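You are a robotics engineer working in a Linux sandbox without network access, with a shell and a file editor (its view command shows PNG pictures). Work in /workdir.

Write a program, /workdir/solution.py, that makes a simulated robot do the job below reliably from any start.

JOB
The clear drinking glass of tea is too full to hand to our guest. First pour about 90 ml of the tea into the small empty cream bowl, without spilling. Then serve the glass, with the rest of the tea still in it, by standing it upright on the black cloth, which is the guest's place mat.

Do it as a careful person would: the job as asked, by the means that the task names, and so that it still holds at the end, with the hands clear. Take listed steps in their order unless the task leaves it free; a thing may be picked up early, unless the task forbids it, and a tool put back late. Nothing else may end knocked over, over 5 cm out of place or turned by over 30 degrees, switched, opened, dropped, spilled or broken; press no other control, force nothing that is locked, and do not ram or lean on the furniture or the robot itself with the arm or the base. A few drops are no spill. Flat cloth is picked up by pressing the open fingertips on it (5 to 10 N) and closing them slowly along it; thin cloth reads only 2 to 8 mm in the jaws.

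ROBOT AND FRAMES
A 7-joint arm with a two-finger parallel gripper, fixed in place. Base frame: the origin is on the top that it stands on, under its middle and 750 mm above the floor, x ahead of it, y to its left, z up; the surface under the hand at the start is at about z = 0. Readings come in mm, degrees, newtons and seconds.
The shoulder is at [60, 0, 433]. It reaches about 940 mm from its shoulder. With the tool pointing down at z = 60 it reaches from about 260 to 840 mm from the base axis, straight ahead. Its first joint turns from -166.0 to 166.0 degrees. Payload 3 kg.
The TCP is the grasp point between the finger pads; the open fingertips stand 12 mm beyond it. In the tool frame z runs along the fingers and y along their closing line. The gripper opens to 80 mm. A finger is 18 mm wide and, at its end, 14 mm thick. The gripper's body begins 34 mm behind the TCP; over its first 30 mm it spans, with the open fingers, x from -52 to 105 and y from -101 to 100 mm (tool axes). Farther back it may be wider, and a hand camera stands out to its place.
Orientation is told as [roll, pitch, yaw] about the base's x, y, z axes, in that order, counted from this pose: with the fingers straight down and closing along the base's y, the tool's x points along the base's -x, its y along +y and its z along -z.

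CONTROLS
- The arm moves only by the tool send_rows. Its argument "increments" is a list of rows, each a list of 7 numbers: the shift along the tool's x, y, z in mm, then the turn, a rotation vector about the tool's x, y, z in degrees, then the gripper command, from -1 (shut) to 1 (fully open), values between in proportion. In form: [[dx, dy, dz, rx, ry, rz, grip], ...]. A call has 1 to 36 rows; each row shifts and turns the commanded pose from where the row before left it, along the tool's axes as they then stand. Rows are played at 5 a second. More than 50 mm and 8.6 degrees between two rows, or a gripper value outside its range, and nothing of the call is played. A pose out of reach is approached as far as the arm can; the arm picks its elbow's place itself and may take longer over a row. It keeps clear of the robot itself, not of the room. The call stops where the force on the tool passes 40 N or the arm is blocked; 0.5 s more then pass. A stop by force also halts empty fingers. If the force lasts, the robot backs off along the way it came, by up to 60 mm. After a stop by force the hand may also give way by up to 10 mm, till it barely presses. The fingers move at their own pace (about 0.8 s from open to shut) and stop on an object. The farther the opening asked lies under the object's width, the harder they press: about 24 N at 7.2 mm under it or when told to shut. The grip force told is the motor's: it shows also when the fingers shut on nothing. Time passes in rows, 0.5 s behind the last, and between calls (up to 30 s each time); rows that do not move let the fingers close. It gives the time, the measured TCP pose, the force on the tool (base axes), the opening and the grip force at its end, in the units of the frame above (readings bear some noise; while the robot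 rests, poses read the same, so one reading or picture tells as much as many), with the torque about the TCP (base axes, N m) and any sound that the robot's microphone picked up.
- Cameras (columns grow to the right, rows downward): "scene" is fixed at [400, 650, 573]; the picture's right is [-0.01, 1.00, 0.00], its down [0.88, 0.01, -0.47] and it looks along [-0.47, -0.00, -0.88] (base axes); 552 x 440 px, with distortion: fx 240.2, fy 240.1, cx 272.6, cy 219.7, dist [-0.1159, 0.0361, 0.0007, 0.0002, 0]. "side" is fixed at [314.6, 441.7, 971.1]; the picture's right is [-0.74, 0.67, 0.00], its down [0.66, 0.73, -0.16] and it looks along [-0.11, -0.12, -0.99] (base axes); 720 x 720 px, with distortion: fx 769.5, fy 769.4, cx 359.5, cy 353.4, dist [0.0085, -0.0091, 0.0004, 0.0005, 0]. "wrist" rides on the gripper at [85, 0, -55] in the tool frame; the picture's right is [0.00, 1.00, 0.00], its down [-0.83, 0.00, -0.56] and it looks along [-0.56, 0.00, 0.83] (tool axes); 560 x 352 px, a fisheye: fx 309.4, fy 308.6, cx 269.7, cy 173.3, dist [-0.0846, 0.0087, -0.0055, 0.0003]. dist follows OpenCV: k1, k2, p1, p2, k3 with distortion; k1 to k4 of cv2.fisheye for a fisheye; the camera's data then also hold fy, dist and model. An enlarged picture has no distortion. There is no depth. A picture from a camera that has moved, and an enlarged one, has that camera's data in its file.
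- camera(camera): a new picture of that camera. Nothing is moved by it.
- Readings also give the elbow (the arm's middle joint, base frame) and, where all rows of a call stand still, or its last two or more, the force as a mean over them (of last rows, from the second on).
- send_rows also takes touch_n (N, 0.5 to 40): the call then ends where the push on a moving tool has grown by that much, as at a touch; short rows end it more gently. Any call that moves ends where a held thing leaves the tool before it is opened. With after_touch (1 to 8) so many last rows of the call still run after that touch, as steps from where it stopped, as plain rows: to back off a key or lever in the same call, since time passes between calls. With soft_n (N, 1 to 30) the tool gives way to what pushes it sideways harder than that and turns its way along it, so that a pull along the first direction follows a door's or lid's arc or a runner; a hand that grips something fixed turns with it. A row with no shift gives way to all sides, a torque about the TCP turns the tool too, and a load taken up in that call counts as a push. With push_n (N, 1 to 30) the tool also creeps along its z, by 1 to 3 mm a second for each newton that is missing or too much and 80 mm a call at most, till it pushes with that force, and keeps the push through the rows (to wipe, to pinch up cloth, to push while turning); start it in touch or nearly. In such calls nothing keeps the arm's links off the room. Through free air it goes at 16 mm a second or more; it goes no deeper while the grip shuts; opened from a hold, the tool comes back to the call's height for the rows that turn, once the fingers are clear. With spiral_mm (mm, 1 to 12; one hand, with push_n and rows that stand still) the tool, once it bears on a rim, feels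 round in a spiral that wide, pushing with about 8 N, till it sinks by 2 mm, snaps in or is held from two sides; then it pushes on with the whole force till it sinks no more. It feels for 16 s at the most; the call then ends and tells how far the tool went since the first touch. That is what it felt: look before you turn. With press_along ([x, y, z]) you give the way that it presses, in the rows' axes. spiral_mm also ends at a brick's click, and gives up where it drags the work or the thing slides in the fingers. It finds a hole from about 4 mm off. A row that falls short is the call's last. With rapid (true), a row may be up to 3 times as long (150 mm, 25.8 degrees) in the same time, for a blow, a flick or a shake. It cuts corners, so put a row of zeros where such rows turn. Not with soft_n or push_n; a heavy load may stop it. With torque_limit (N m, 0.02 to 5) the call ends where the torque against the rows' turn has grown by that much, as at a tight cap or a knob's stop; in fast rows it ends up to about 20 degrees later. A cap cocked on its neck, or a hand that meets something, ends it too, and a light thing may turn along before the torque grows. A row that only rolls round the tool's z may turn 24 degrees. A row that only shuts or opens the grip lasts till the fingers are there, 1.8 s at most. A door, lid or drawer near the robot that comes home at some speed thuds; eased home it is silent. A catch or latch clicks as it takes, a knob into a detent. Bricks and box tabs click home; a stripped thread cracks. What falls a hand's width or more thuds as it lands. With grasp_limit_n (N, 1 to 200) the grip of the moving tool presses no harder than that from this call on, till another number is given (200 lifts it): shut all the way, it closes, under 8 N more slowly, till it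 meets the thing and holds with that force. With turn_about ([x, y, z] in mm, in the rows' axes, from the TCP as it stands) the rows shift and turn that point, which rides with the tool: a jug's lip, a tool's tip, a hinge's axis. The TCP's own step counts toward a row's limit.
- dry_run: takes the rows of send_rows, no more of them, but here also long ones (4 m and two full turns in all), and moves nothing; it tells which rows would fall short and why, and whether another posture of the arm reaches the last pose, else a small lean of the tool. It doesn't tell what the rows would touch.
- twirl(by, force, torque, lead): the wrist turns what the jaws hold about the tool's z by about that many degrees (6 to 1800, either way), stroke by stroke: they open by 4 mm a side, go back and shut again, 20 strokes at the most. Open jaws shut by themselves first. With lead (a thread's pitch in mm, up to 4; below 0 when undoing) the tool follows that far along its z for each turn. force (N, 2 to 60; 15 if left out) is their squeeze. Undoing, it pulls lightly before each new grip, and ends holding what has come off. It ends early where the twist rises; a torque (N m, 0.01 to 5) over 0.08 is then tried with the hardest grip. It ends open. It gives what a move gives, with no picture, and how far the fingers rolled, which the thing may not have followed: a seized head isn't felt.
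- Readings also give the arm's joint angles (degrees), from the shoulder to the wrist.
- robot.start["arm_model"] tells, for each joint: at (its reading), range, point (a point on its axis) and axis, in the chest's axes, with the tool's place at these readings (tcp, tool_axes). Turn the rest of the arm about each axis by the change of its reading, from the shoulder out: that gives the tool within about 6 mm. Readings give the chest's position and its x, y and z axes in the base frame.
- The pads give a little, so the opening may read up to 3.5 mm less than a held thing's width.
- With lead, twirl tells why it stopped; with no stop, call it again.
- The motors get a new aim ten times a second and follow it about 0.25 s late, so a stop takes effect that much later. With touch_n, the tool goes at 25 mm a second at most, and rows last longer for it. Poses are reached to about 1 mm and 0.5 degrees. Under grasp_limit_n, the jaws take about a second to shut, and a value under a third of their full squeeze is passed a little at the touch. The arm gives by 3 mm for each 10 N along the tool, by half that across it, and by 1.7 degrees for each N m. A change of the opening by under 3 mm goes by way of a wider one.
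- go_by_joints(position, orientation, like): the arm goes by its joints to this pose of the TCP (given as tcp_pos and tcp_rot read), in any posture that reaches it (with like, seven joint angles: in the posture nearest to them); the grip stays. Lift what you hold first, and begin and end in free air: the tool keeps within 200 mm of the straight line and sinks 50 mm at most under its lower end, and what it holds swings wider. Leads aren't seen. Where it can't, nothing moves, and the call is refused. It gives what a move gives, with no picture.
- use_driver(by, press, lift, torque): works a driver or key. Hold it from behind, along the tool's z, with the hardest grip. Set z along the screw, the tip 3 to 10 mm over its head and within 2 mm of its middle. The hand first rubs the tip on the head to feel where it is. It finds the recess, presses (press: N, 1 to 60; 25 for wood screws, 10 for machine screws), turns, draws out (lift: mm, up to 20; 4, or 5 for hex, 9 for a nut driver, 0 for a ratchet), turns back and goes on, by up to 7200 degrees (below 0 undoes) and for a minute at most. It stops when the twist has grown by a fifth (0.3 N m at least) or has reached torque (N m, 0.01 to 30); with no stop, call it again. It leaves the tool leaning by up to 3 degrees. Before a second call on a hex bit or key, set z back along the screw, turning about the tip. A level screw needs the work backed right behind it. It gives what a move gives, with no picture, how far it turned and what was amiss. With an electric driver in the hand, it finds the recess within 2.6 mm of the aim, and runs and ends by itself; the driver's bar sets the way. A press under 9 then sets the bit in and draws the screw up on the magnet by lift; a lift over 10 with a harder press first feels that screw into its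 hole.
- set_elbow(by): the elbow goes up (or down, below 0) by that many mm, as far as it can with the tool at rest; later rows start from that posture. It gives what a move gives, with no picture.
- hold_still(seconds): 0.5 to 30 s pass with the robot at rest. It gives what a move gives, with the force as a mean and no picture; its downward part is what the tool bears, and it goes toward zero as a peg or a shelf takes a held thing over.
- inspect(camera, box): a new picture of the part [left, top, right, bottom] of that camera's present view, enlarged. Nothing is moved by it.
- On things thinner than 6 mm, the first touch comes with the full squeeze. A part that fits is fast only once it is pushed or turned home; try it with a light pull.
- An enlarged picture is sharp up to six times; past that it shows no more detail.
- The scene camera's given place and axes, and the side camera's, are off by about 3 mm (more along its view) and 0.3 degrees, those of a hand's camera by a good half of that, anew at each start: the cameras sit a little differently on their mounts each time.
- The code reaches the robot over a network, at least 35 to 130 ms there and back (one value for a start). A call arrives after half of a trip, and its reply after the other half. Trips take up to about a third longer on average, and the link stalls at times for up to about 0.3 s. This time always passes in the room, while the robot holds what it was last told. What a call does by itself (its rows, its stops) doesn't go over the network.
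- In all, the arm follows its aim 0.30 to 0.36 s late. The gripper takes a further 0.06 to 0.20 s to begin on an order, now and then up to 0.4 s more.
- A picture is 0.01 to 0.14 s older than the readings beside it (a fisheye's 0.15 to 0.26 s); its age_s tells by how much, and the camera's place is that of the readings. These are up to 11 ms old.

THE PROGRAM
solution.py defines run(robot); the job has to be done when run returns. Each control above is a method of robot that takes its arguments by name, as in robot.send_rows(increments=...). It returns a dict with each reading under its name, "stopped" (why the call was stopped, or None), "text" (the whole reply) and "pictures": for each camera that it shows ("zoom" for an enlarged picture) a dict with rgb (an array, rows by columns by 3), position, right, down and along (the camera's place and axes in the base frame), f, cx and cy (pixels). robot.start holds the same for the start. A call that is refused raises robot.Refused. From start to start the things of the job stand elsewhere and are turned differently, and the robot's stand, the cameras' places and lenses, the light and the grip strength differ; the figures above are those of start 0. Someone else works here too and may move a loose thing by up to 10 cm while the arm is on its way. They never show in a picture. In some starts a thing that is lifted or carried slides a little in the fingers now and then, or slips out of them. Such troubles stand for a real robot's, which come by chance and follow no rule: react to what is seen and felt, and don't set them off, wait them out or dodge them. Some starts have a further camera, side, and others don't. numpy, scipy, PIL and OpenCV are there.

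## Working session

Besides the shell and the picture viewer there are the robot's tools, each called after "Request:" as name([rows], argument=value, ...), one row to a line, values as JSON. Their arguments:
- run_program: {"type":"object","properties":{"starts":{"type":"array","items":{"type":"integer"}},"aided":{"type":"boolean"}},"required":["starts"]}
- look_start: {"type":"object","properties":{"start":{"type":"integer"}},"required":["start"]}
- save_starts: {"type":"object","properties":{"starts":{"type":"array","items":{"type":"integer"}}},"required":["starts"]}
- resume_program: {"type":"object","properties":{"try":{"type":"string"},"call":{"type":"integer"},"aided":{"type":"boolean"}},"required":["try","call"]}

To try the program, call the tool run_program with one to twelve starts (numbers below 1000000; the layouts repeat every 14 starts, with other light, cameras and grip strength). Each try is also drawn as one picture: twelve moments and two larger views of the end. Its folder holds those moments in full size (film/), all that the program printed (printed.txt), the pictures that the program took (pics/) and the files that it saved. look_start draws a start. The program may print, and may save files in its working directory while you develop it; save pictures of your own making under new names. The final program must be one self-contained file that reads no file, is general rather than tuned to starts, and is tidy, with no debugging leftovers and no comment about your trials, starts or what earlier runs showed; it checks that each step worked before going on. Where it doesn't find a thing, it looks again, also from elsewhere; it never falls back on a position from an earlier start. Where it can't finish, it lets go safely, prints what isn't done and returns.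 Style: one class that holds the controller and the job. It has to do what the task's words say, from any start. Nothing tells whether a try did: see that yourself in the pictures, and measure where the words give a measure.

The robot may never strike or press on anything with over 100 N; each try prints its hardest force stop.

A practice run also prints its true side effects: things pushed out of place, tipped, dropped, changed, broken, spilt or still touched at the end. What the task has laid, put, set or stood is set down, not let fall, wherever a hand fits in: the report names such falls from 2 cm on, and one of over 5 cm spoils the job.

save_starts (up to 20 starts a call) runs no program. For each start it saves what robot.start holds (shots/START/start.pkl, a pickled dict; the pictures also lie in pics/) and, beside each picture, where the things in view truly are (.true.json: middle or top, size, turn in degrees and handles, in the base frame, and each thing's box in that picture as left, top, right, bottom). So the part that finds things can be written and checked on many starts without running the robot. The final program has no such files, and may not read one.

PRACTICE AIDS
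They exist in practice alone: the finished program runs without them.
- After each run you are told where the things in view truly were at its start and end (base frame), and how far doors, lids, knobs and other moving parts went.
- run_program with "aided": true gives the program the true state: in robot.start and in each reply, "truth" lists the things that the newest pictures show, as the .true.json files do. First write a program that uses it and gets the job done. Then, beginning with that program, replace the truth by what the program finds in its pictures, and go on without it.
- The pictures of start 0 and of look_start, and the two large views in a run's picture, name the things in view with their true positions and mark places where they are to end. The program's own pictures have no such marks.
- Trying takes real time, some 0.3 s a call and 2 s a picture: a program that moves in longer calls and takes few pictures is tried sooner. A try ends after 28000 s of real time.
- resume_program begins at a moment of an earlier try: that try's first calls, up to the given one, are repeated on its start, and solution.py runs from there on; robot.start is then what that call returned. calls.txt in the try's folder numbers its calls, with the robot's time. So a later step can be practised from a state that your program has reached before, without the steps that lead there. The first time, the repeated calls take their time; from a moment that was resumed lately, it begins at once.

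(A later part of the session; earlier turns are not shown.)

View /workdir/runs/003_start1/pics/028_zoom.png

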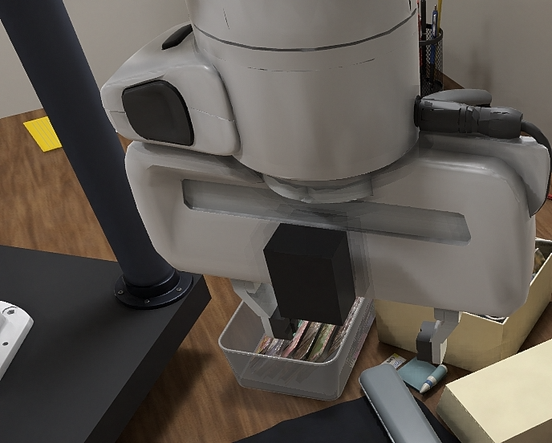

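View /workdir/runs/003_start1/pics/029_zoom.png

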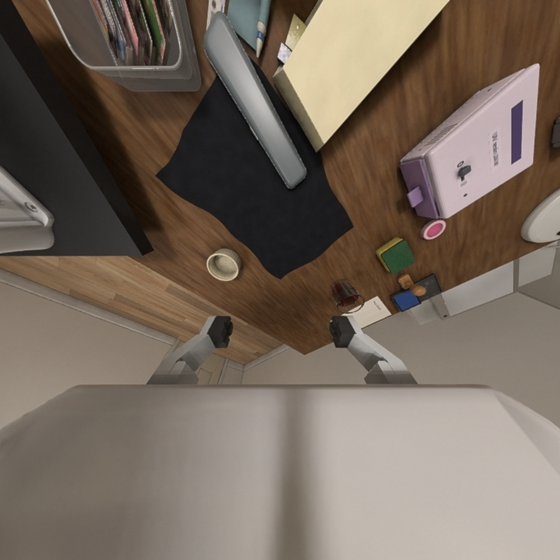

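View /workdir/runs/003_start1/film/11_149s.png

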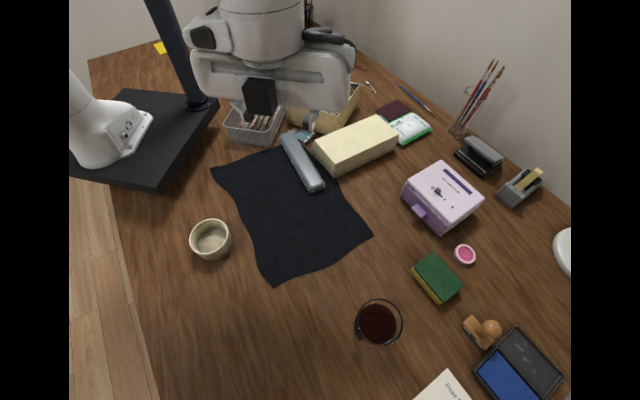

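```bash
cd /workdir; cat > dev/lib.py <<'E'
import numpy as np, cv2, pickle
from scipy.spatial.transform import Rotation as Rot
R0=np.diag([-1.,1.,-1.])
def rpy2R(rpy): return Rot.from_euler('xyz',rpy,degrees=True).as_matrix()@R0
def R2rpy(R): return Rot.from_matrix(R@R0.T).as_euler('xyz',degrees=True)
def rv(v): return Rot.from_rotvec(v,degrees=True).as_matrix()
def level(yaw,pitch=0.):
    "tool z along heading yaw, dipped by pitch; camera on top"
    a,p=np.radians([yaw,pitch])
    h=np.array([np.cos(a),np.sin(a),0]);u=np.array([0,0,1.])
    z=h*np.cos(p)-u*np.sin(p); x=u*np.cos(p)+h*np.sin(p)
    return np.column_stack([x,np.cross(z,x),z])
def rod(a,t):
    K=np.array([[0,-a[2],a[1]],[a[2],0,-a[0]],[-a[1],a[0],0]])
    return np.eye(3)+np.sin(t)*K+(1-np.cos(t))*K@K
class Arm:
    def __init__(s,st):
        m=st['arm_model']; s.q0=np.array(m['at']); s.rng=np.array(m['range'])
        c=np.array(st['chest position']); s.P=np.array(m['point'])+c; s.A=np.array(m['axis']); s.A/=np.linalg.norm(s.A,axis=1)[:,None]
        s.tcp=np.array(m['tcp'])+c; s.R=np.array(m['tool_axes']).T
    def fk(s,q):
        R=np.eye(3);t=np.zeros(3);P=[];A=[]
        for i in range(7):
            P.append(R@s.P[i]+t);A.append(R@s.A[i])
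            r=rod(s.A[i],np.radians(q[i]-s.q0[i]))
            t=t+R@(s.P[i]-r@s.P[i]);R=R@r
        return R@s.tcp+t,R@s.R,np.array(P),np.array(A)
    def ik(s,p,R,q,iters=60,margin=2):
        q=np.array(q,float)
        for _ in range(iters):
            t,r,P,A=s.fk(q)
            e=np.r_[p-t,Rot.from_matrix(R@r.T).as_rotvec()*200]
            if np.linalg.norm(e)<0.05: break
            J=np.vstack([np.cross(A,t-P).T,A.T*200])
            free=np.ones(7,bool)
            for _ in range(3):
                Jf=J*free
                d=Jf.T@np.linalg.solve(Jf@Jf.T+np.eye(6)*(25+np.linalg.norm(e)*5),e)
                d=np.degrees(d); d*=min(1,20/max(abs(d).max(),1e-9))
                bad=((q+d<s.rng[:,0]+margin)|(q+d>s.rng[:,1]-margin))&free&((q<=s.rng[:,0]+margin+1e-6)|(q>=s.rng[:,1]-margin-1e-6))
                if not bad.any(): break
                free&=~bad
            q=np.clip(q+d,s.rng[:,0]+margin,s.rng[:,1]-margin)
        return q,np.linalg.norm(e)
def project(pic,X):
    X=np.asarray(X,float); d=X-pic['position']
    x,y,z=d@pic['right'],d@pic['down'],d@pic['along']
    fy=pic.get('fy',pic['f']); k=pic.get('dist')
    if pic.get('model')=='fisheye':
        r=np.hypot(x,y)+1e-12; th=np.arctan2(r,z)
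        s=th*(1+k[0]*th**2+k[1]*th**4+k[2]*th**6+k[3]*th**8)/r; u,v=x*s,y*s
    else:
        u,v=x/z,y/z
        if k is not None:
            r2=u*u+v*v; g=1+k[0]*r2+k[1]*r2**2+k[4]*r2**3
            u,v=u*g+2*k[2]*u*v+k[3]*(r2+2*u*u),v*g+k[2]*(r2+2*v*v)+2*k[3]*u*v
    return np.stack([pic['f']*u+pic['cx'],fy*v+pic['cy']],-1)
def ring(c,r,z,n=72):
    a=np.linspace(0,2*np.pi,n,endpoint=False)
    return np.column_stack([c[0]+r*np.cos(a),c[1]+r*np.sin(a),np.full(n,z)])
def truth(r,key):
    for t in r['truth']:
        if key in t['name']: return t
class Ctl:
    def __init__(s,robot):
        s.r=robot; s.last=robot.start; s.arm=Arm(robot.start); s.grip=1.; s.log=[]
    def pose(s): return np.array(s.last['tcp_pos']),rpy2R(s.last['tcp_rot'])
    def note(s,r,tag=''):
        s.last=r; print(tag,r['t'],r['stopped'],r['tcp_pos'],r['tcp_rot'],'q',r['joint angles'],'F',r['wrist_force'],r.get('mean force'),'M',r['moment'],'w',r['width'],r['grip_force'],[l for l in r['text'].split('\n') if l.split(':')[0] not in('t','tcp_pos','tcp_rot','wrist_force','moment','width','grip_force','joint angles','elbow','chest position','chest axes','mean force',"joints allow a turn about the tool's z of")]); return r
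    def rows(s,poses):
        p,R=s.pose(); out=[]
        for p1,R1 in poses:
            out.append([*(R.T@(p1-p)),*Rot.from_matrix(R.T@R1).as_rotvec(degrees=True),s.grip]); p,R=p1,R1
        return [[float(x) for x in o] for o in out]
    def line(s,p1,R1,v=30,w=6,ease=True):
        p,R=s.pose(); d=Rot.from_matrix(R1@R.T).as_rotvec(degrees=True)
        n=int(np.ceil(max(np.linalg.norm(p1-p)/v,np.linalg.norm(d)/w,1e-3)*(1.5 if ease else 1)))
        u=np.arange(1,n+1)/n
        if ease: u=u*u*(3-2*u)
        return [(p+(p1-p)*k,rv(d*k)@R) for k in u]
    def play(s,poses,tag='',**kw):
        for i in range(0,len(poses),36):
            r=s.note(s.r.send_rows(increments=s.rows(poses[i:i+36]),**kw),tag)
            if r['stopped']: break
        return r
    def move(s,p,R,tag='',v=30,w=6,**kw): return s.play(s.line(np.array(p,float),R,v,w),tag,**kw)
    def zoom(s,cam,pic,pts,pad=4):
        uv=project(pic,pts); c=(uv.min(0)+uv.max(0))/2; h=(uv.max(0)-uv.min(0)).max()/2+pad
        H,W=pic['rgb'].shape[:2]
        r=s.r.inspect(camera=cam,box=[int(max(0,c[0]-h)),int(max(0,c[1]-h)),int(min(W,c[0]+h)),int(min(H,c[1]+h))])
        return r['pictures']['zoom']
    def keep(s,name,pic,r=None):
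        s.log.append(dict(name=name,pic=pic,state={k:v for k,v in s.last.items() if k not in('pictures','truth')},truth=(r or {}).get('truth')))
        pickle.dump(s.log,open('log.pkl','wb'))
    def shot(s,name,cam='wrist'):
        r=s.r.camera(camera=cam); s.keep(name,r['pictures'][cam],r); return r
E
cat > dev/post.py <<'E'
import sys; sys.path.insert(0,'dev')
from lib import *
np.set_printoptions(precision=0,suppress=True,linewidth=200)
st=pickle.load(open('shots/0/start.pkl','rb')); a=Arm(st)
rng=np.random.default_rng(0)
for r,pitch,dy in[(866,0,0),(866,5,0),(866,10,0),(750,5,0),(660,5,0),(450,5,0),(450,5,40),(450,60,0),(450,60,40)]:
    R=level(dy,pitch); p=np.array([60+r-7,0,55 if pitch<30 else 110])
    sols=[]
    for k in range(60):
        q,e=a.ik(p,R,[rng.uniform(-40,40),rng.uniform(0,80),rng.uniform(-60,60),rng.uniform(30,120),rng.uniform(-160,160),rng.uniform(0,120),rng.uniform(-180,100)])
        t,_,P,A=a.fk(q)
        if e<1 and P[4,2]>60: sols.append(np.r_[q,P[4],P[3]])
    print(r,pitch,dy,len(sols))
    if sols:
        sols=np.array(sols); sols=sols[np.argsort(sols[:,4])]; print(sols[::max(1,len(sols)//6)])
E
python3 dev/post.py
```

```text
866 0 0 50
[[  11.   94.  -24.   40. -162.   41.   11.  712.   16.  142.  370.   26.  335.]
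 [  11.   94.  -24.   40. -162.   41.   11.  712.   16.  141.  370.   27.  335.]
 [  11.   94.  -25.   40. -161.   41.   11.  712.   17.  141.  370.   27.  334.]
 [  15.   97.  -35.   39. -153.   39.   15.  712.   23.  140.  367.   35.  327.]
 [ -15.   97.   35.   39.  153.   39.  -15.  712.  -23.  140.  367.  -34.  327.]
 [ -12.   94.   25.   40.  161.   41.  -11.  712.  -17.  141.  370.  -27.  334.]
 [ -11.   94.   24.   40.  162.   41.  -11.  712.  -16.  142.  370.  -26.  335.]]
866 5 0 41
[[  12.   94.  -27.   39. -162.   34.   13.  720.   20.  159.  371.   27.  339.]
 [  12.   94.  -27.   39. -162.   34.   13.  720.   20.  158.  371.   28.  338.]
 [  12.   94.  -28.   39. -161.   33.   14.  720.   21.  158.  371.   29.  338.]
 [  15.   96.  -34.   38. -157.   32.   16.  720.   25.  157.  369.   33.  333.]
 [  16.   97.  -38.   37. -154.   32.   18.  720.   27.  156.  368.   35.  330.]
 [ -15.   96.   35.   38.  156.   32.  -17.  720.  -25.  157.  369.  -33.  333.]
 [ -12.   94.   27.   39.  161.   33.  -13.  720.  -20.  158.  371.  -28.  338.]]
866 10 0 44
[[  11.   96.  -29.   33. -162.   24.   15.  730.   22.  175.  369.   20.  330.]
 [  11.   96.  -29.   33. -162.   24.   15.  730.   23.  175.  369.   20.  330.]
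 [  11.   96.  -30.   33. -162.   24.   15.  730.   23.  175.  369.   20.  330.]
 [  12.   96.  -32.   32. -160.   24.   16.  730.   24.  174.  369.   21.  328.]
 [ -13.   97.   34.   32.  159.   23.  -17.  730.  -26.  174.  368.  -21.  327.]
 [ -11.   96.   30.   32.  161.   24.  -15.  730.  -23.  175.  369.  -20.  330.]
 [ -11.   96.   29.   33.  162.   24.  -15.  730.  -22.  175.  369.  -20.  330.]]
750 5 0 42
[[  30.   75.  -31.   90. -162.   59.   23.  604.   35.  154.  361.  125.  449.]
 [  30.   75.  -31.   90. -162.   58.   23.  604.   35.  153.  361.  125.  449.]
 [  31.   75.  -33.   90. -161.   58.   25.  604.   37.  153.  359.  130.  445.]
 [ -45.   88.   49.   88.  150.   51.  -39.  603.  -55.  141.  327. -183.  390.]
 [ -33.   76.   34.   90.  160.   58.  -26.  604.  -38.  152.  357. -136.  442.]
 [ -30.   75.   31.   90.  162.   59.  -23.  604.  -35.  154.  361. -125.  449.]]
660 5 0 45
[[  34.   67.  -28.  111. -162.   72.   23.  514.   35.  154.  347.  145.  492.]
 [  34.   67.  -29.  111. -162.   71.   23.  514.   35.  154.  346.  146.  491.]
 [  35.   67.  -30.  111. -161.   71.   24.  514.   36.  153.  344.  151.  488.]
 [  36.   68.  -30.  111. -161.   71.   25.  514.   37.  152.  342.  155.  486.]
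 [  66.   97.  -54.  107. -141.   52.   54.  511.   71.  125.  245.  255.  347.]
 [ -36.   68.   30.  111.  161.   71.  -25.  514.  -37.  153.  343. -153.  487.]
 [ -34.   67.   28.  111.  162.   72.  -23.  514.  -35.  154.  347. -145.  492.]]
450 5 0 46
[[  26.   57.  -13.  146. -162.  103.   18.  304.   27.  157.  346.  120.  536.]
 [  27.   57.  -13.  146. -162.  103.   18.  304.   27.  157.  345.  121.  535.]
 [  30.   58.  -15.  146. -159.  102.   20.  304.   30.  155.  339.  137.  532.]
 [  47.   64.  -23.  144. -148.   95.   31.  303.   46.  148.  300.  210.  505.]
 [ -78.   81.   35.  141.  131.   75.  -51.  302.  -68.  129.  175. -305.  415.]
 [ -33.   59.   17.  145.  157.  101.  -22.  304.  -33.  154.  333. -151.  528.]
 [ -26.   57.   13.  146.  162.  103.  -18.  304.  -27.  157.  346. -120.  536.]]
450 5 40 35
[[  61.   94.  -39.  140. -162.  124.   53.  303.  -76.  125.  258.  245.  348.]
 [  61.   94.  -39.  140. -161.  124.   54.  303.  -75.  125.  257.  246.  346.]
 [  61.   95.  -39.  140. -161.  124.   54.  303.  -75.  124.  255.  247.  344.]
 [ -55.   60.   23.  133.  103.   67.  -14.  365. -144.  158.  265. -236.  527.]
 [ -22.   54.   -2.  135.  117.   90.   -7.  358. -136.  160.  341. -117.  552.]
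 [  -9.   55.  -12.  136.  123.   99.   -3.  354. -131.  161.  359.  -62.  547.]
 [   4.   58.  -21.  137.  131.  107.    2.  349. -125.  161.  370.   -9.  535.]]
450 60 0 42
[[ -27.   30.   21.  136. -162.   14.  -30.  465.  -44.  327.  273.  -76.  668.]
 [ -27.   30.   21.  136. -162.   14.  -30.  465.  -44.  327.  273.  -76.  668.]
 [ -40.   33.   31.  137. -154.   17.  -45.  454.  -62.  321.  264. -117.  660.]
 [  49.   36.  -38.  138.  149.   20.   54.  444.   71.  315.  254.  148.  650.]
 [  27.   30.  -21.  136.  162.   14.   30.  465.   44.  327.  273.   76.  668.]
 [  27.   30.  -21.  136.  162.   14.   30.  465.   44.  327.  273.   76.  668.]]
450 60 40 57
[[ -56.   46.   39.  127. -162.   -3.  -87.  483. -132.  291.  256. -197.  605.]
 [ 116.  -50. -139.  132. -135.    1. -122.  441. -150.  266.  231. -231.  588.]
 [ -21.   38.    1.  146.  -55.  -31. -186.  359. -108.  246.  301.  -92.  633.]
 [ 142.  -38. -161.  150.  -39.  -25. -207.  346.  -80.  250.  279. -137.  633.]
 [  15.   27.  -13.  140.  116.   26.   31.  445.   10.  327.  272.   37.  679.]
 [  -9.   27.   10.  138.  118.   17.   23.  456.    5.  330.  275.  -21.  678.]
 [ -46.   40.   41.  129.  145.   -1.  -21.  499.  -46.  330.  272. -143.  636.]]
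```

```bash
cd /workdir; cat > dev/p2.py <<'E'
def run(robot):
    c=Ctl(robot); s=robot.start
    g=np.array(truth(s,'glass')['centre']); b=np.array(truth(s,'bowl')['centre'])
    G=np.vstack([ring(g,42,0),ring(g,42,92)]); B=np.vstack([ring(b,46,0),ring(b,46,46)])
    for cam in('scene','side'):
        c.keep('g'+cam,c.zoom(cam,s['pictures'][cam],G),s); c.keep('b'+cam,c.zoom(cam,s['pictures'][cam],B),s)
    for sec in (0.5,)*6+(2,)*6+(5,)*6+(20,)*4:
        r=robot.hold_still(seconds=sec); print(sec,r['t'],r['mean force'])
    az=np.degrees(np.arctan2(g[1],g[0]-60)); yaw=az+20
    R=level(yaw,5); h=level(yaw)[:,2]
    p=np.array([g[0],g[1],220])-h*200
    q,e=c.arm.ik(p,R,[az-10,50,0,120,135,80,0]); print(q,e)
    c.note(robot.go_by_joints(position=p.tolist(),orientation=R2rpy(R).tolist(),like=q.tolist()),'gbj')
    for d,z,pt in((200,220,5),(160,120,5),(160,65,0),(110,60,5),(70,58,5)):
        c.move(np.array([g[0],g[1],z])-h*d,level(yaw,pt),f'd{d}')
        r=c.shot(f'w{d}_{z}'); c.keep(f'z{d}_{z}',c.zoom('wrist',r['pictures']['wrist'],G),r)
        print('fk',c.arm.fk(c.last['joint angles'])[0],c.arm.fk(c.last['joint angles'])[2][4])
    c.shot('side','side'); c.shot('scene','scene')
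E
cat dev/lib.py dev/p2.py > solution.py
```

```text
(no output)
```

Request:
run_program(starts=[1], aided=true)

```text
start 1: the program ran to its end; ended at 150 s after 44 calls; force stops 0; side effects: none; picture: runs/004_start1/film.png
truly, at the start (base frame, mm): brush water glass middle [313.0, 746.0, 46.0], turned 131.0 degrees; brush bowl middle [210.0, 363.0, 23.0], turned -134.0 degrees; work cloth middle [51.0, 500.0, 1.0]; pen case lid middle [-81.0, 500.0, 22.0], turned to -0.0 degrees (shut 0.0, open 115.0); pen case middle [-81.0, 500.0, 7.0], turned 45.0 degrees; eraser middle [-148.0, 543.0, 7.0], turned 63.0 degrees; open-fronted desk box middle [-164.0, 640.0, 32.0], turned 44.0 degrees; mini memo pad middle [-166.0, 559.0, 6.0], turned 63.0 degrees; mini glue bottle middle [-173.0, 503.0, 11.0], turned -21.0 degrees; resin lamp switch middle [-4.0, 858.0, 77.0], slid to 0.0 (shut 0.0, open 12.0); memo block middle [-188.0, 483.0, 3.0], turned -29.0 degrees; memo flag pack middle [-189.0, 435.0, 1.0], turned -26.0 degrees; wash washi tape middle [-250.0, 446.0, 73.0], turned -123.0 degrees; rosy sticker pack middle [-196.0, 353.0, 39.0], turned 0.0 degrees; blossom washi tape middle [-270.0, 450.0, 83.0], turned 53.0 degrees; landscape sticker pack middle [-203.0, 351.0, 38.0], turned 0.0 degrees
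truly, at the end (base frame, mm): brush water glass middle [313.0, 746.0, 46.0], turned 131.0 degrees; brush bowl middle [210.0, 363.0, 23.0], turned -134.0 degrees; work cloth middle [51.0, 500.0, 1.0]; sponge middle [187.0, 873.0, 16.0]; letter sheet middle [484.0, 880.0, 0.0]; rubber stamp middle [283.0, 962.0, 39.0], turned 45.0 degrees; filled resin mould middle [113.0, 948.0, 6.0], turned 45.0 degrees; ink pad middle [343.0, 1036.0, 8.0], turned 45.0 degrees; resin lamp switch middle [-4.0, 858.0, 77.0], slid to 0.0 (shut 0.0, open 12.0); resin lamp drawer middle [-1.0, 864.0, 19.0], slid to 0.0 (shut 0.0, open 105.0); resin curing lamp middle [-21.0, 884.0, 36.0], turned 45.0 degrees; pen case lid middle [-81.0, 500.0, 22.0], turned to -0.0 degrees (shut 0.0, open 115.0); pen case middle [-81.0, 500.0, 7.0], turned 45.0 degrees
truly, parts that move: pen case lid turns from 0 (shut) to 115 (open) degrees: -0 at the start, -0 to -0 on the way, -0 at the end; resin lamp switch slides from 0 (shut) to 12 (open) mm: 0 at the start, 0 to 0 on the way, 0 at the end; resin lamp drawer slides from 0 (shut) to 105 (open) mm: 0 at the start, 0 to 0 on the way, 0 at the end
0.5 1.4 [0.16, -0.07, 0.16]
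0.5 2.5 [0.01, -0.1, 0.08]
0.5 3.5 [-0.13, 0.14, -0.1]
0.5 4.6 [0.06, -0.03, -0.13]
0.5 5.7 [-0.13, -0.24, 0.1]
0.5 6.8 [-0.03, 0.35, 0.37]
2 9.3 [-0.09, -0.13, 0.07]
2 12.1 [0.04, -0.1, 0.02]
2 14.6 [0.01, -0.06, 0.14]
2 17.2 [-0.19, 0.07, -0.19]
2 19.7 [-0.05, -0.02, -0.13]
2 22.3 [-0.04, 0.08, 0.11]
5 27.9 [-0.1, 0.03, 0.08]
5 33.4 [0.09, 0.04, 0.14]
5 39.0 [-0.13, 0.07, -0.03]
5 44.5 [0.07, 0.02, 0.0]
5 50.1 [-0.16, 0.02, -0.01]
5 55.7 [-0.06, -0.2, 0.03]
20 76.3 [0.03, 0.02, -0.01]
20 96.8 [-0.06, 0.02, -0.01]
20 117.4 [-0.02, 0.05, 0.0]
20 137.9 [-0.01, 0.0, -0.05]
[ 55.41721261  30.11939226  -0.5983571  132.25670079 141.3402639
  71.16071946  11.18890965] 0.0032610057698630635
gbj 142.2 None [317.7, 546.3, 219.6] [-2.1, 84.9, -90.6] q [52.8, 30.2, 1.8, 132.0, 140.5, 70.4, 10.7] F [-1.1, 0.6, 0.1] None M [0.01, -0.01, -0.01] w 80.1 0.0 []
d200 143.2 None [317.6, 546.3, 219.5] [3.4, 85.0, -85.7] q [52.9, 30.2, 1.9, 132.2, 141.3, 70.4, 9.9] F [0.2, 0.2, 0.1] None M [0.02, -0.01, 0.03] w 80.1 0.0 []
fk [317.53302709 545.90113777 219.3446032 ] [305.05757375 347.02119914 323.76941472]
d160 145.3 None [315.0, 585.6, 121.7] [-0.2, 85.1, -88.8] q [54.6, 48.5, 2.5, 118.2, 143.5, 73.2, 6.4] F [0.4, 0.0, -0.6] None M [-0.01, 0.0, 0.01] w 80.1 0.0 []
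fk [315.12531628 585.0761571  121.48889692] [309.92657104 386.08312857 226.31525975]
d160 146.8 None [317.5, 585.2, 63.8] [-86.9, 89.9, -175.4] q [52.7, 60.4, 3.0, 110.6, 142.2, 81.2, 3.5] F [-0.2, 0.2, 0.6] None M [0.04, 0.0, 0.02] w 80.1 0.1 []
fk [317.04613418 585.05752144  63.56702692] [317.17978999 378.04034335 151.64674193]
d110 148.3 None [316.9, 635.7, 61.4] [0.2, 85.2, -88.8] q [56.5, 61.5, 3.8, 102.3, 145.6, 69.8, 6.3] F [-0.6, 0.4, 0.4] None M [0.05, 0.02, -0.01] w 80.1 0.0 []
fk [318.08971493 635.65451735  62.02117256] [311.33417044 436.5557113  166.55757111]
d70 149.8 None [314.6, 677.7, 56.7] [1.8, 84.8, -86.7] q [59.5, 65.5, 3.7, 93.1, 146.6, 64.8, 8.5] F [0.2, 0.7, 0.6] None M [-0.01, 0.0, 0.0] w 80.1 0.1 []
fk [315.46668751 677.56129979  57.09900622] [307.06199195 478.99903104 162.53124833]
```

```bash
cd /workdir; cat > dev/mont.py <<'E'
import sys,pickle,cv2,numpy as np
run=sys.argv[1]; L=pickle.load(open(run+'/log.pkl','rb'))
names=sys.argv[2].split(',') if len(sys.argv)>2 and sys.argv[2]!='all' else [l['name'] for l in L]
H=int(sys.argv[3]) if len(sys.argv)>3 else 400
Wmax=int(sys.argv[4]) if len(sys.argv)>4 else 1700
rows=[[]];w=0
for l in L:
    if not any(l['name']==n or (n.endswith('*') and l['name'].startswith(n[:-1])) for n in names): continue
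    im=l['pic']['rgb'][...,::-1]; k=H/im.shape[0]; im=cv2.resize(im,None,fx=k,fy=k,interpolation=cv2.INTER_AREA if k<1 else cv2.INTER_CUBIC)
    im=(255*(im/255.)**0.75).astype(np.uint8)
    cv2.putText(im,l['name'],(4,16),0,0.5,(0,255,255),1)
    if w+im.shape[1]>Wmax: rows.append([]);w=0
    rows[-1].append(im[:H]);w+=im.shape[1]
rows=[np.hstack(r) for r in rows]; W=max(r.shape[1] for r in rows)
cv2.imwrite('dev/m.png',np.vstack([np.pad(r,((0,0),(0,W-r.shape[1]),(0,0))) for r in rows]))
E
python3 dev/mont.py runs/004_start1 all 380
```

```text
(no output)
```

View /workdir/dev/m.png

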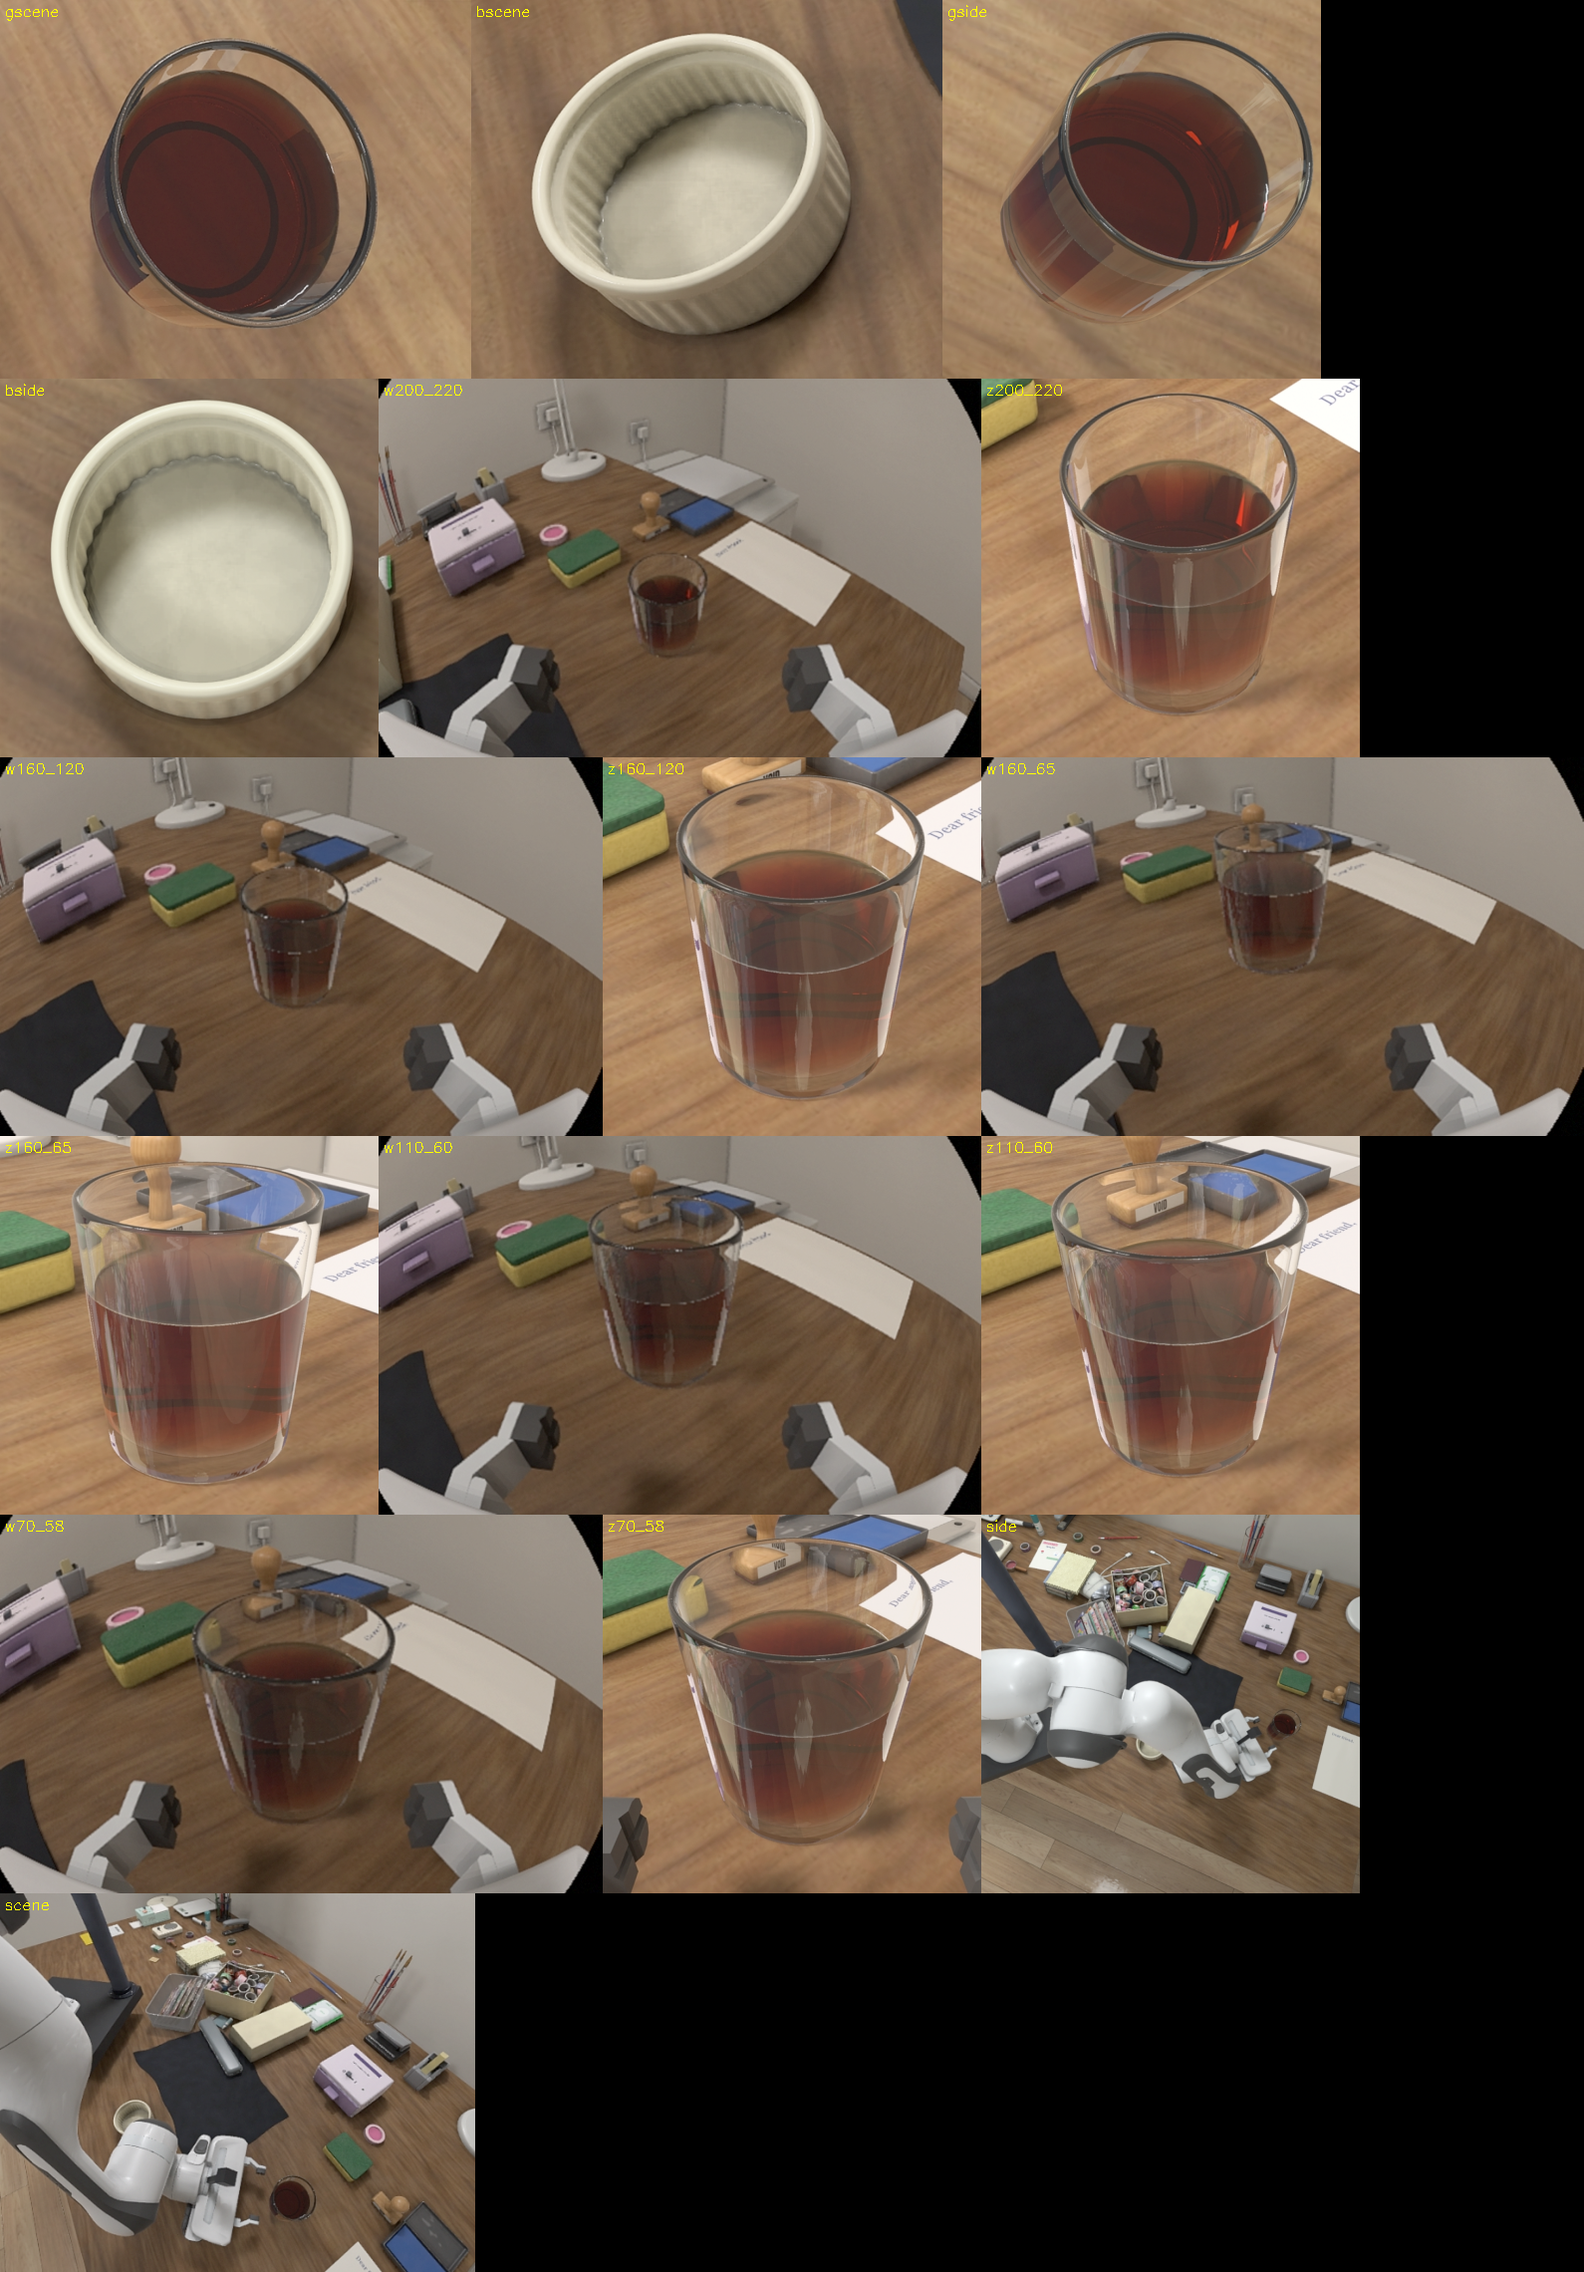

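```bash
cd /workdir; cat > dev/prof.py <<'E'
import sys; sys.path.insert(0,'dev')
from lib import *
L={l['name']:l for l in pickle.load(open('runs/004_start1/log.pkl','rb'))}
g=np.array([313.,746]);out=[]
for n in('z160_65','z160_120'):
    p=L[n]['pic']; print({k:v for k,v in p.items() if k!='rgb'},p['rgb'].shape)
    # unwrap on the vertical plane through the axis facing the camera
    d=np.r_[g,0]-p['position']; d[2]=0; D=np.linalg.norm(d); d/=D; l=np.cross([0,0,1],d)
    u,z=np.meshgrid(np.arange(-50,50,0.125),np.arange(110,-20,-0.125))
    X=np.r_[g,0]+u[...,None]*-l+z[...,None]*np.array([0,0,1.])
    uv=project(p,X).astype(np.float32); im=cv2.remap(p['rgb'][...,::-1].copy(),uv[...,0],uv[...,1],cv2.INTER_CUBIC)
    im=(255*(im/255.)**0.7).astype(np.uint8)
    for zz in range(0,101,10): cv2.line(im,(0,int((110-zz)*8)),(40,int((110-zz)*8)),(0,255,0),1); cv2.putText(im,str(zz),(0,int((110-zz)*8)),0,.5,(0,0,0))
    for uu in(-40,-35,-30,0,30,35,40):
        for zz in range(0,101,5): cv2.circle(im,(int((uu+50)*8),int((110-zz)*8)),1,(0,255,0),-1)
    out.append(im); print(D)
cv2.imwrite('dev/m.png',np.hstack(out))
E
python3 dev/prof.py
```

```text
{'position': array([320.2, 531.1, 149.5]), 'right': array([ 0.9997,  0.0262, -0.0029]), 'down': array([ 0.0123, -0.5619, -0.8271]), 'along': array([-0.0233,  0.8268, -0.5621]), 'f': 988.4, 'cx': 288.1, 'cy': 424.8, 'age_s': 0.21} (560, 560, 3)
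215.02058041034115
{'position': array([317.4, 538.6, 211.7]), 'right': array([ 0.9997,  0.024 , -0.0014]), 'down': array([ 0.014 , -0.6301, -0.7764]), 'along': array([-0.0196,  0.7761, -0.6302]), 'f': 1095.6, 'cx': 278.6, 'cy': 287.0, 'age_s': 0.232} (560, 560, 3)
207.446667845015
```

View /workdir/dev/m.png

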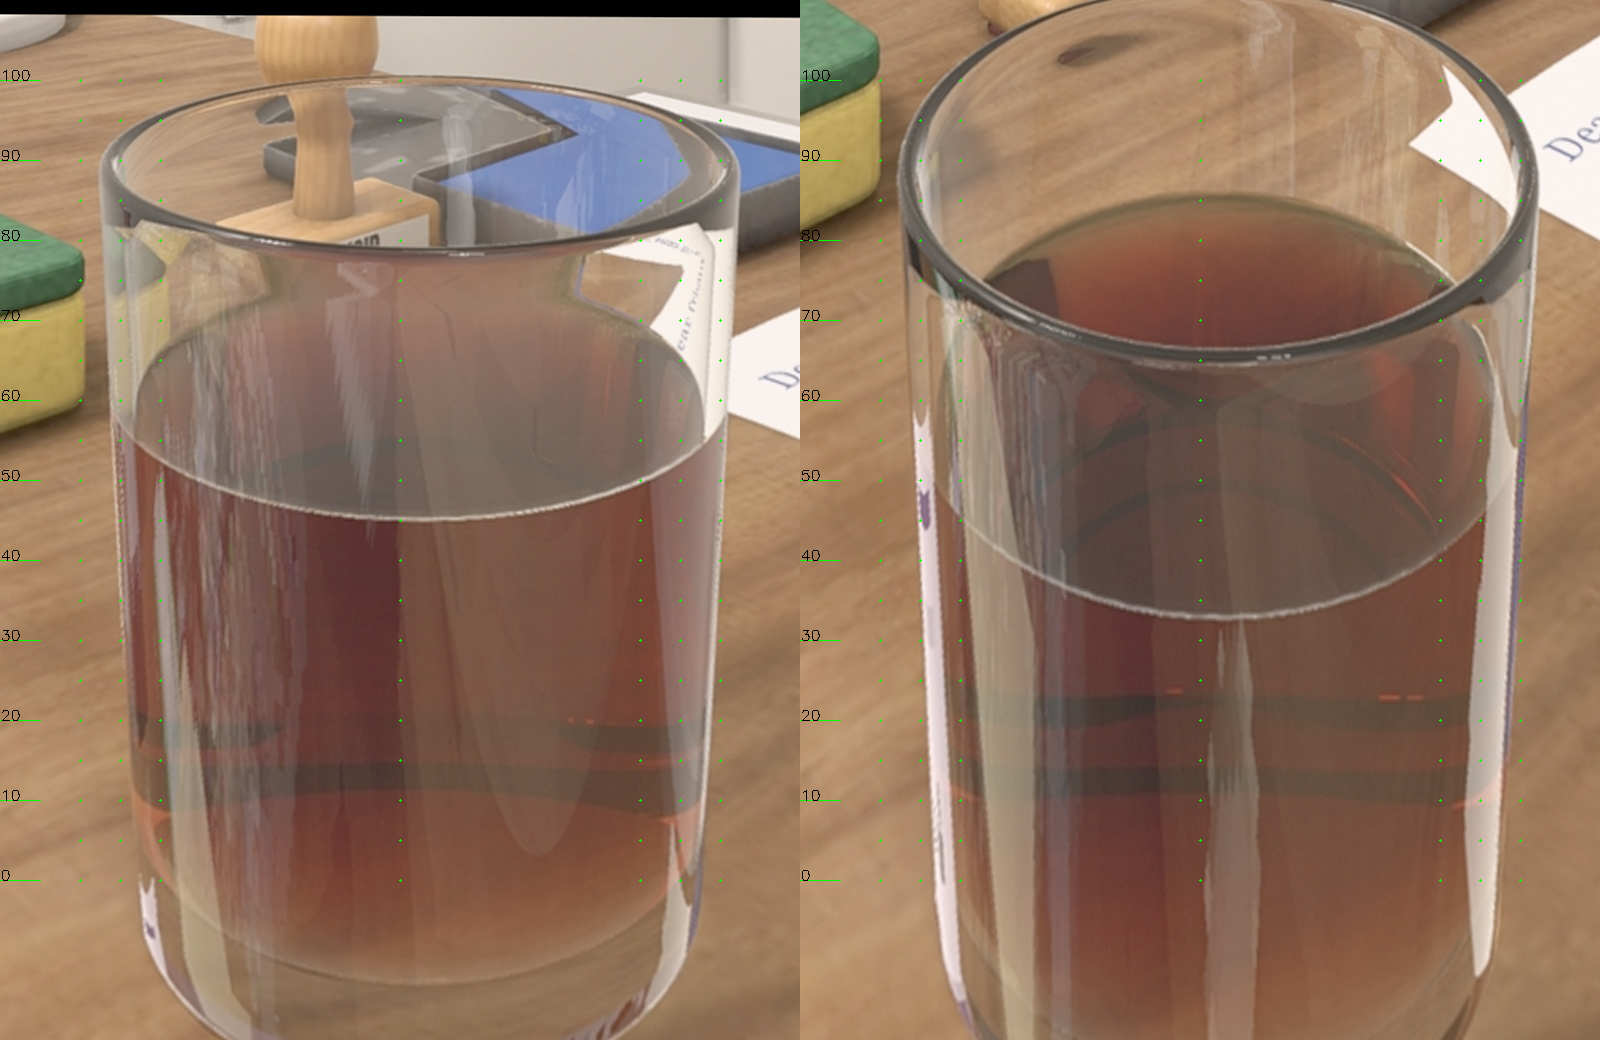

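```bash
cd /workdir; python3 - <<'E'
s=open('dev/lib.py').read()
s=s.replace("s.grip=1.; s.log=[]","s.grip=1.; s.log=[]; s.cmd=None")
s=s.replace("""    def rows(s,poses):
        p,R=s.pose(); out=[]""","""    def aim(s): return s.cmd if s.cmd is not None else s.pose()
    def err(s):
        p,R=s.pose(); p1,R1=s.aim(); print('    err',np.round(R1.T@(p-p1),2),np.round(Rot.from_matrix(R1.T@R).as_rotvec(degrees=True),2))
    def rows(s,poses):
        p,R=s.aim(); out=[]""")
s=s.replace("p,R=s.pose(); d=Rot","p,R=s.aim(); d=Rot")
s=s.replace("""            if r['stopped']: break
""","""            s.cmd=poses[i:i+36][-1]; s.err()
            if r['stopped']: s.cmd=None; break
""")
open('dev/lib.py','w').write(s)
E
cat > dev/p3.py <<'E'
def run(robot):
    c=Ctl(robot); s=robot.start
    g=np.array(truth(s,'glass')['centre']); b=np.array(truth(s,'bowl')['centre'])
    G=np.vstack([ring(g,42,0),ring(g,42,92)]); B=np.vstack([ring(b,46,0),ring(b,46,46)])
    az=np.degrees(np.arctan2(g[1],g[0]-60)); yaw=az+25
    R=level(yaw,0); h=level(yaw)[:,2]; up=np.array([0,0,1.]); g0=g*[1,1,0]
    p=g0+200*up-h*120
    q,e=c.arm.ik(p,R,[az-10,50,0,120,135,80,0]); print(q,e)
    c.note(robot.go_by_joints(position=p.tolist(),orientation=R2rpy(R).tolist(),like=q.tolist()),'gbj'); c.cmd=(p,R); c.err()
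    c.note(robot.hold_still(seconds=2),'hold'); c.err()
    c.move(g0+58*up-h*70,R,'pre')
    for k in range(2): c.note(robot.hold_still(seconds=1),'hold'); c.err()
    c.play([c.cmd]*2,'zero')
    for dy in(1,1,1,-1,-1,-1,-0.5,0.5):
        c.play([(c.cmd[0]+R[:,1]*dy,R)]*3,f'dy{dy}')
    r=c.shot('pre'); w=r['pictures']['wrist']; p,Rm=c.pose()
    print('cam in tool',Rm.T@(w['position']-p),Rm.T@w['right'],Rm.T@w['along'])
    c.keep('fingers',robot.inspect(camera='wrist',box=[90,200,470,352])['pictures']['zoom'],r)
    g=np.array(truth(r,'glass')['centre']); g0=g*[1,1,0]
    c.move(g0+58*up-h*30,R,'in',v=6); c.shot('in30')
    c.move(g0+58*up-h*6,R,'in',v=4); r=c.shot('in6'); print(truth(r,'glass'))
    c.note(robot.hold_still(seconds=10),'hold')
    c.grip=-1; c.play([c.cmd]*6,'close'); r=c.shot('closed'); print(truth(r,'glass'))
    c.move(c.cmd[0]+up*40,R,'lift',v=10); r=c.shot('lift'); print(truth(r,'glass'))
    for k in range(3): c.note(robot.hold_still(seconds=30),'hold'); c.err()
    r=c.shot('lift2'); print(truth(r,'glass'))
    c.keep('zheld',robot.inspect(camera='wrist',box=[100,0,452,352])['pictures']['zoom'],r)
    b=np.array(truth(s,'bowl')['centre']); 
    az=np.degrees(np.arctan2(b[1],b[0]-60)); yaw=az+20
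    R=level(yaw,0); h=level(yaw)[:,2]
    c.move(c.cmd[0]+up*60,c.cmd[1],'lift',v=15)
    c.move(b*[1,1,0]+158*up-h*70,R,'carry',v=20,w=3); r=c.shot('carry'); print(truth(r,'glass'),truth(r,'bowl')); c.shot('side','side')
E
cat dev/lib.py dev/p3.py > solution.py
```

```text
(no output)
```

Request:
run_program(starts=[6], aided=true)

```text
start 6: the program ran to its end; ended at 147 s after 34 calls; force stops 0; side effects: water jar is still touched; picture: runs/005_start6/film.png
truly, at the start (base frame, mm): brush water glass middle [339.0, 773.0, 46.0], turned 161.0 degrees; brush bowl middle [300.0, 393.0, 23.0], turned 129.0 degrees; work cloth middle [51.0, 500.0, 1.0]
truly, at the end (base frame, mm): brush water glass middle [287.0, 330.0, 148.0], turned 144.0 degrees; brush bowl middle [300.0, 393.0, 23.0], turned 129.0 degrees; work cloth middle [51.0, 500.0, 1.0]; pen case lid middle [-81.0, 500.0, 22.0], turned to -0.0 degrees (shut 0.0, open 115.0); pen case middle [-81.0, 500.0, 7.0], turned 45.0 degrees
truly, parts that move: resin lamp switch slides from 0 (shut) to 12 (open) mm: 0 at the start, 0 to 0 on the way, 0 at the end; resin lamp drawer slides from 0 (shut) to 105 (open) mm: 0 at the start, 0 to 0 on the way, 0 at the end; pen case lid turns from 0 (shut) to 115 (open) degrees: -0 at the start, -0 to -0 on the way, -0 at the end
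8.0, 92.0], 'yaw': 161.0, 'tilt': 0, 'foot_top_z': [0.0, 92.0]}
hold 40.6 None [339.5, 766.9, 56.8] [46.5, 89.9, -38.2] q [63.3, 81.3, 1.6, 62.2, 142.1, 58.8, 20.0] F [0.3, 0.3, 0.6] [-0.05, -0.03, 0.08] M [0.03, 0.0, 0.02] w 79.9 0.0 []
close 42.8 None [339.5, 766.9, 56.8] [46.5, 89.9, -38.2] q [63.3, 81.4, 1.6, 62.2, 142.1, 58.8, 20.0] F [-0.9, -0.2, -0.4] [0.18, 0.07, 0.07] M [-0.04, 0.01, 0.02] w 76.7 43.0 []
    err [-1.2  -0.05 -0.12] [ 0.15 -0.07 -0.07]
{'name': 'brush water glass', 'centre': [339.0, 773.0, 46.0], 'size': [80.0, 78.0, 92.0], 'yaw': 161.0, 'tilt': 0, 'foot_top_z': [0.0, 92.0]}
lift 44.8 None [339.5, 765.8, 96.8] [18.1, 89.9, -66.6] q [63.6, 73.6, 1.0, 70.5, 142.7, 59.4, 19.9] F [-0.2, -0.1, -5.6] None M [-0.03, 0.0, 0.04] w 76.7 42.8 []
    err [-1.2  -0.15 -1.22] [ 0.15 -0.1  -0.03]
{'name': 'brush water glass', 'centre': [339.0, 772.0, 87.0], 'size': [80.0, 78.0, 92.0], 'yaw': 161.0, 'tilt': 0, 'foot_top_z': [40.0, 133.0]}
hold 75.5 None [339.5, 765.8, 96.6] [16.9, 89.9, -67.8] q [63.6, 73.7, 1.0, 70.5, 142.7, 59.4, 19.9] F [-0.1, -0.4, -3.6] [-0.03, 0.0, -4.56] M [-0.01, -0.02, -0.02] w 76.7 42.6 []
    err [-1.4  -0.15 -1.22] [ 0.15 -0.1  -0.03]
hold 106.1 None [339.5, 765.8, 96.6] [17.4, 89.9, -67.3] q [63.6, 73.7, 1.0, 70.5, 142.7, 59.4, 19.9] F [-0.6, -0.2, -3.9] [-0.01, 0.04, -4.48] M [-0.04, 0.0, 0.0] w 76.7 42.7 []
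    err [-1.4  -0.15 -1.22] [ 0.15 -0.1  -0.03]
hold 136.7 None [339.5, 765.8, 96.6] [18.1, 89.9, -66.6] q [63.6, 73.7, 1.0, 70.5, 142.7, 59.4, 19.9] F [-0.3, -0.7, -4.5] [0.03, -0.06, -4.49] M [0.0, 0.02, -0.02] w 76.7 42.0 []
    err [-1.4  -0.15 -1.22] [ 0.15 -0.1  -0.03]
{'name': 'brush water glass', 'centre': [339.0, 771.0, 86.0], 'size': [80.0, 78.0, 92.0], 'yaw': 161.0, 'tilt': 0, 'foot_top_z': [40.0, 133.0]}
lift 138.9 None [339.8, 766.9, 157.9] [10.1, 89.9, -74.7] q [62.5, 64.3, 2.6, 78.3, 141.6, 57.6, 20.2] F [0.4, -1.2, -4.9] None M [-0.03, 0.01, -0.01] w 76.7 42.7 []
    err [-0.1   0.25 -0.15] [ 0.05 -0.1  -0.02]
carry 146.4 None [286.4, 324.2, 158.5] [62.7, 89.9, -38.5] q [43.7, 37.1, -9.7, 159.2, 135.4, 105.5, -7.0] F [0.8, 0.1, -4.6] None M [-0.05, 0.0, 0.01] w 76.7 42.4 []
    err [ 0.5   0.28 -0.13] [ 0.21 -0.05 -0.09]
{'name': 'brush water glass', 'centre': [287.0, 330.0, 148.0], 'size': [80.0, 78.0, 92.0], 'yaw': 144.0, 'tilt': 0, 'foot_top_z': [102.0, 194.0]} {'name': 'brush bowl', 'centre': [300.0, 393.0, 23.0], 'size': [90.0, 88.0, 46.0], 'yaw': 129.0, 'tilt': 0, 'foot_top_z': [0.0, 46.0]}
```

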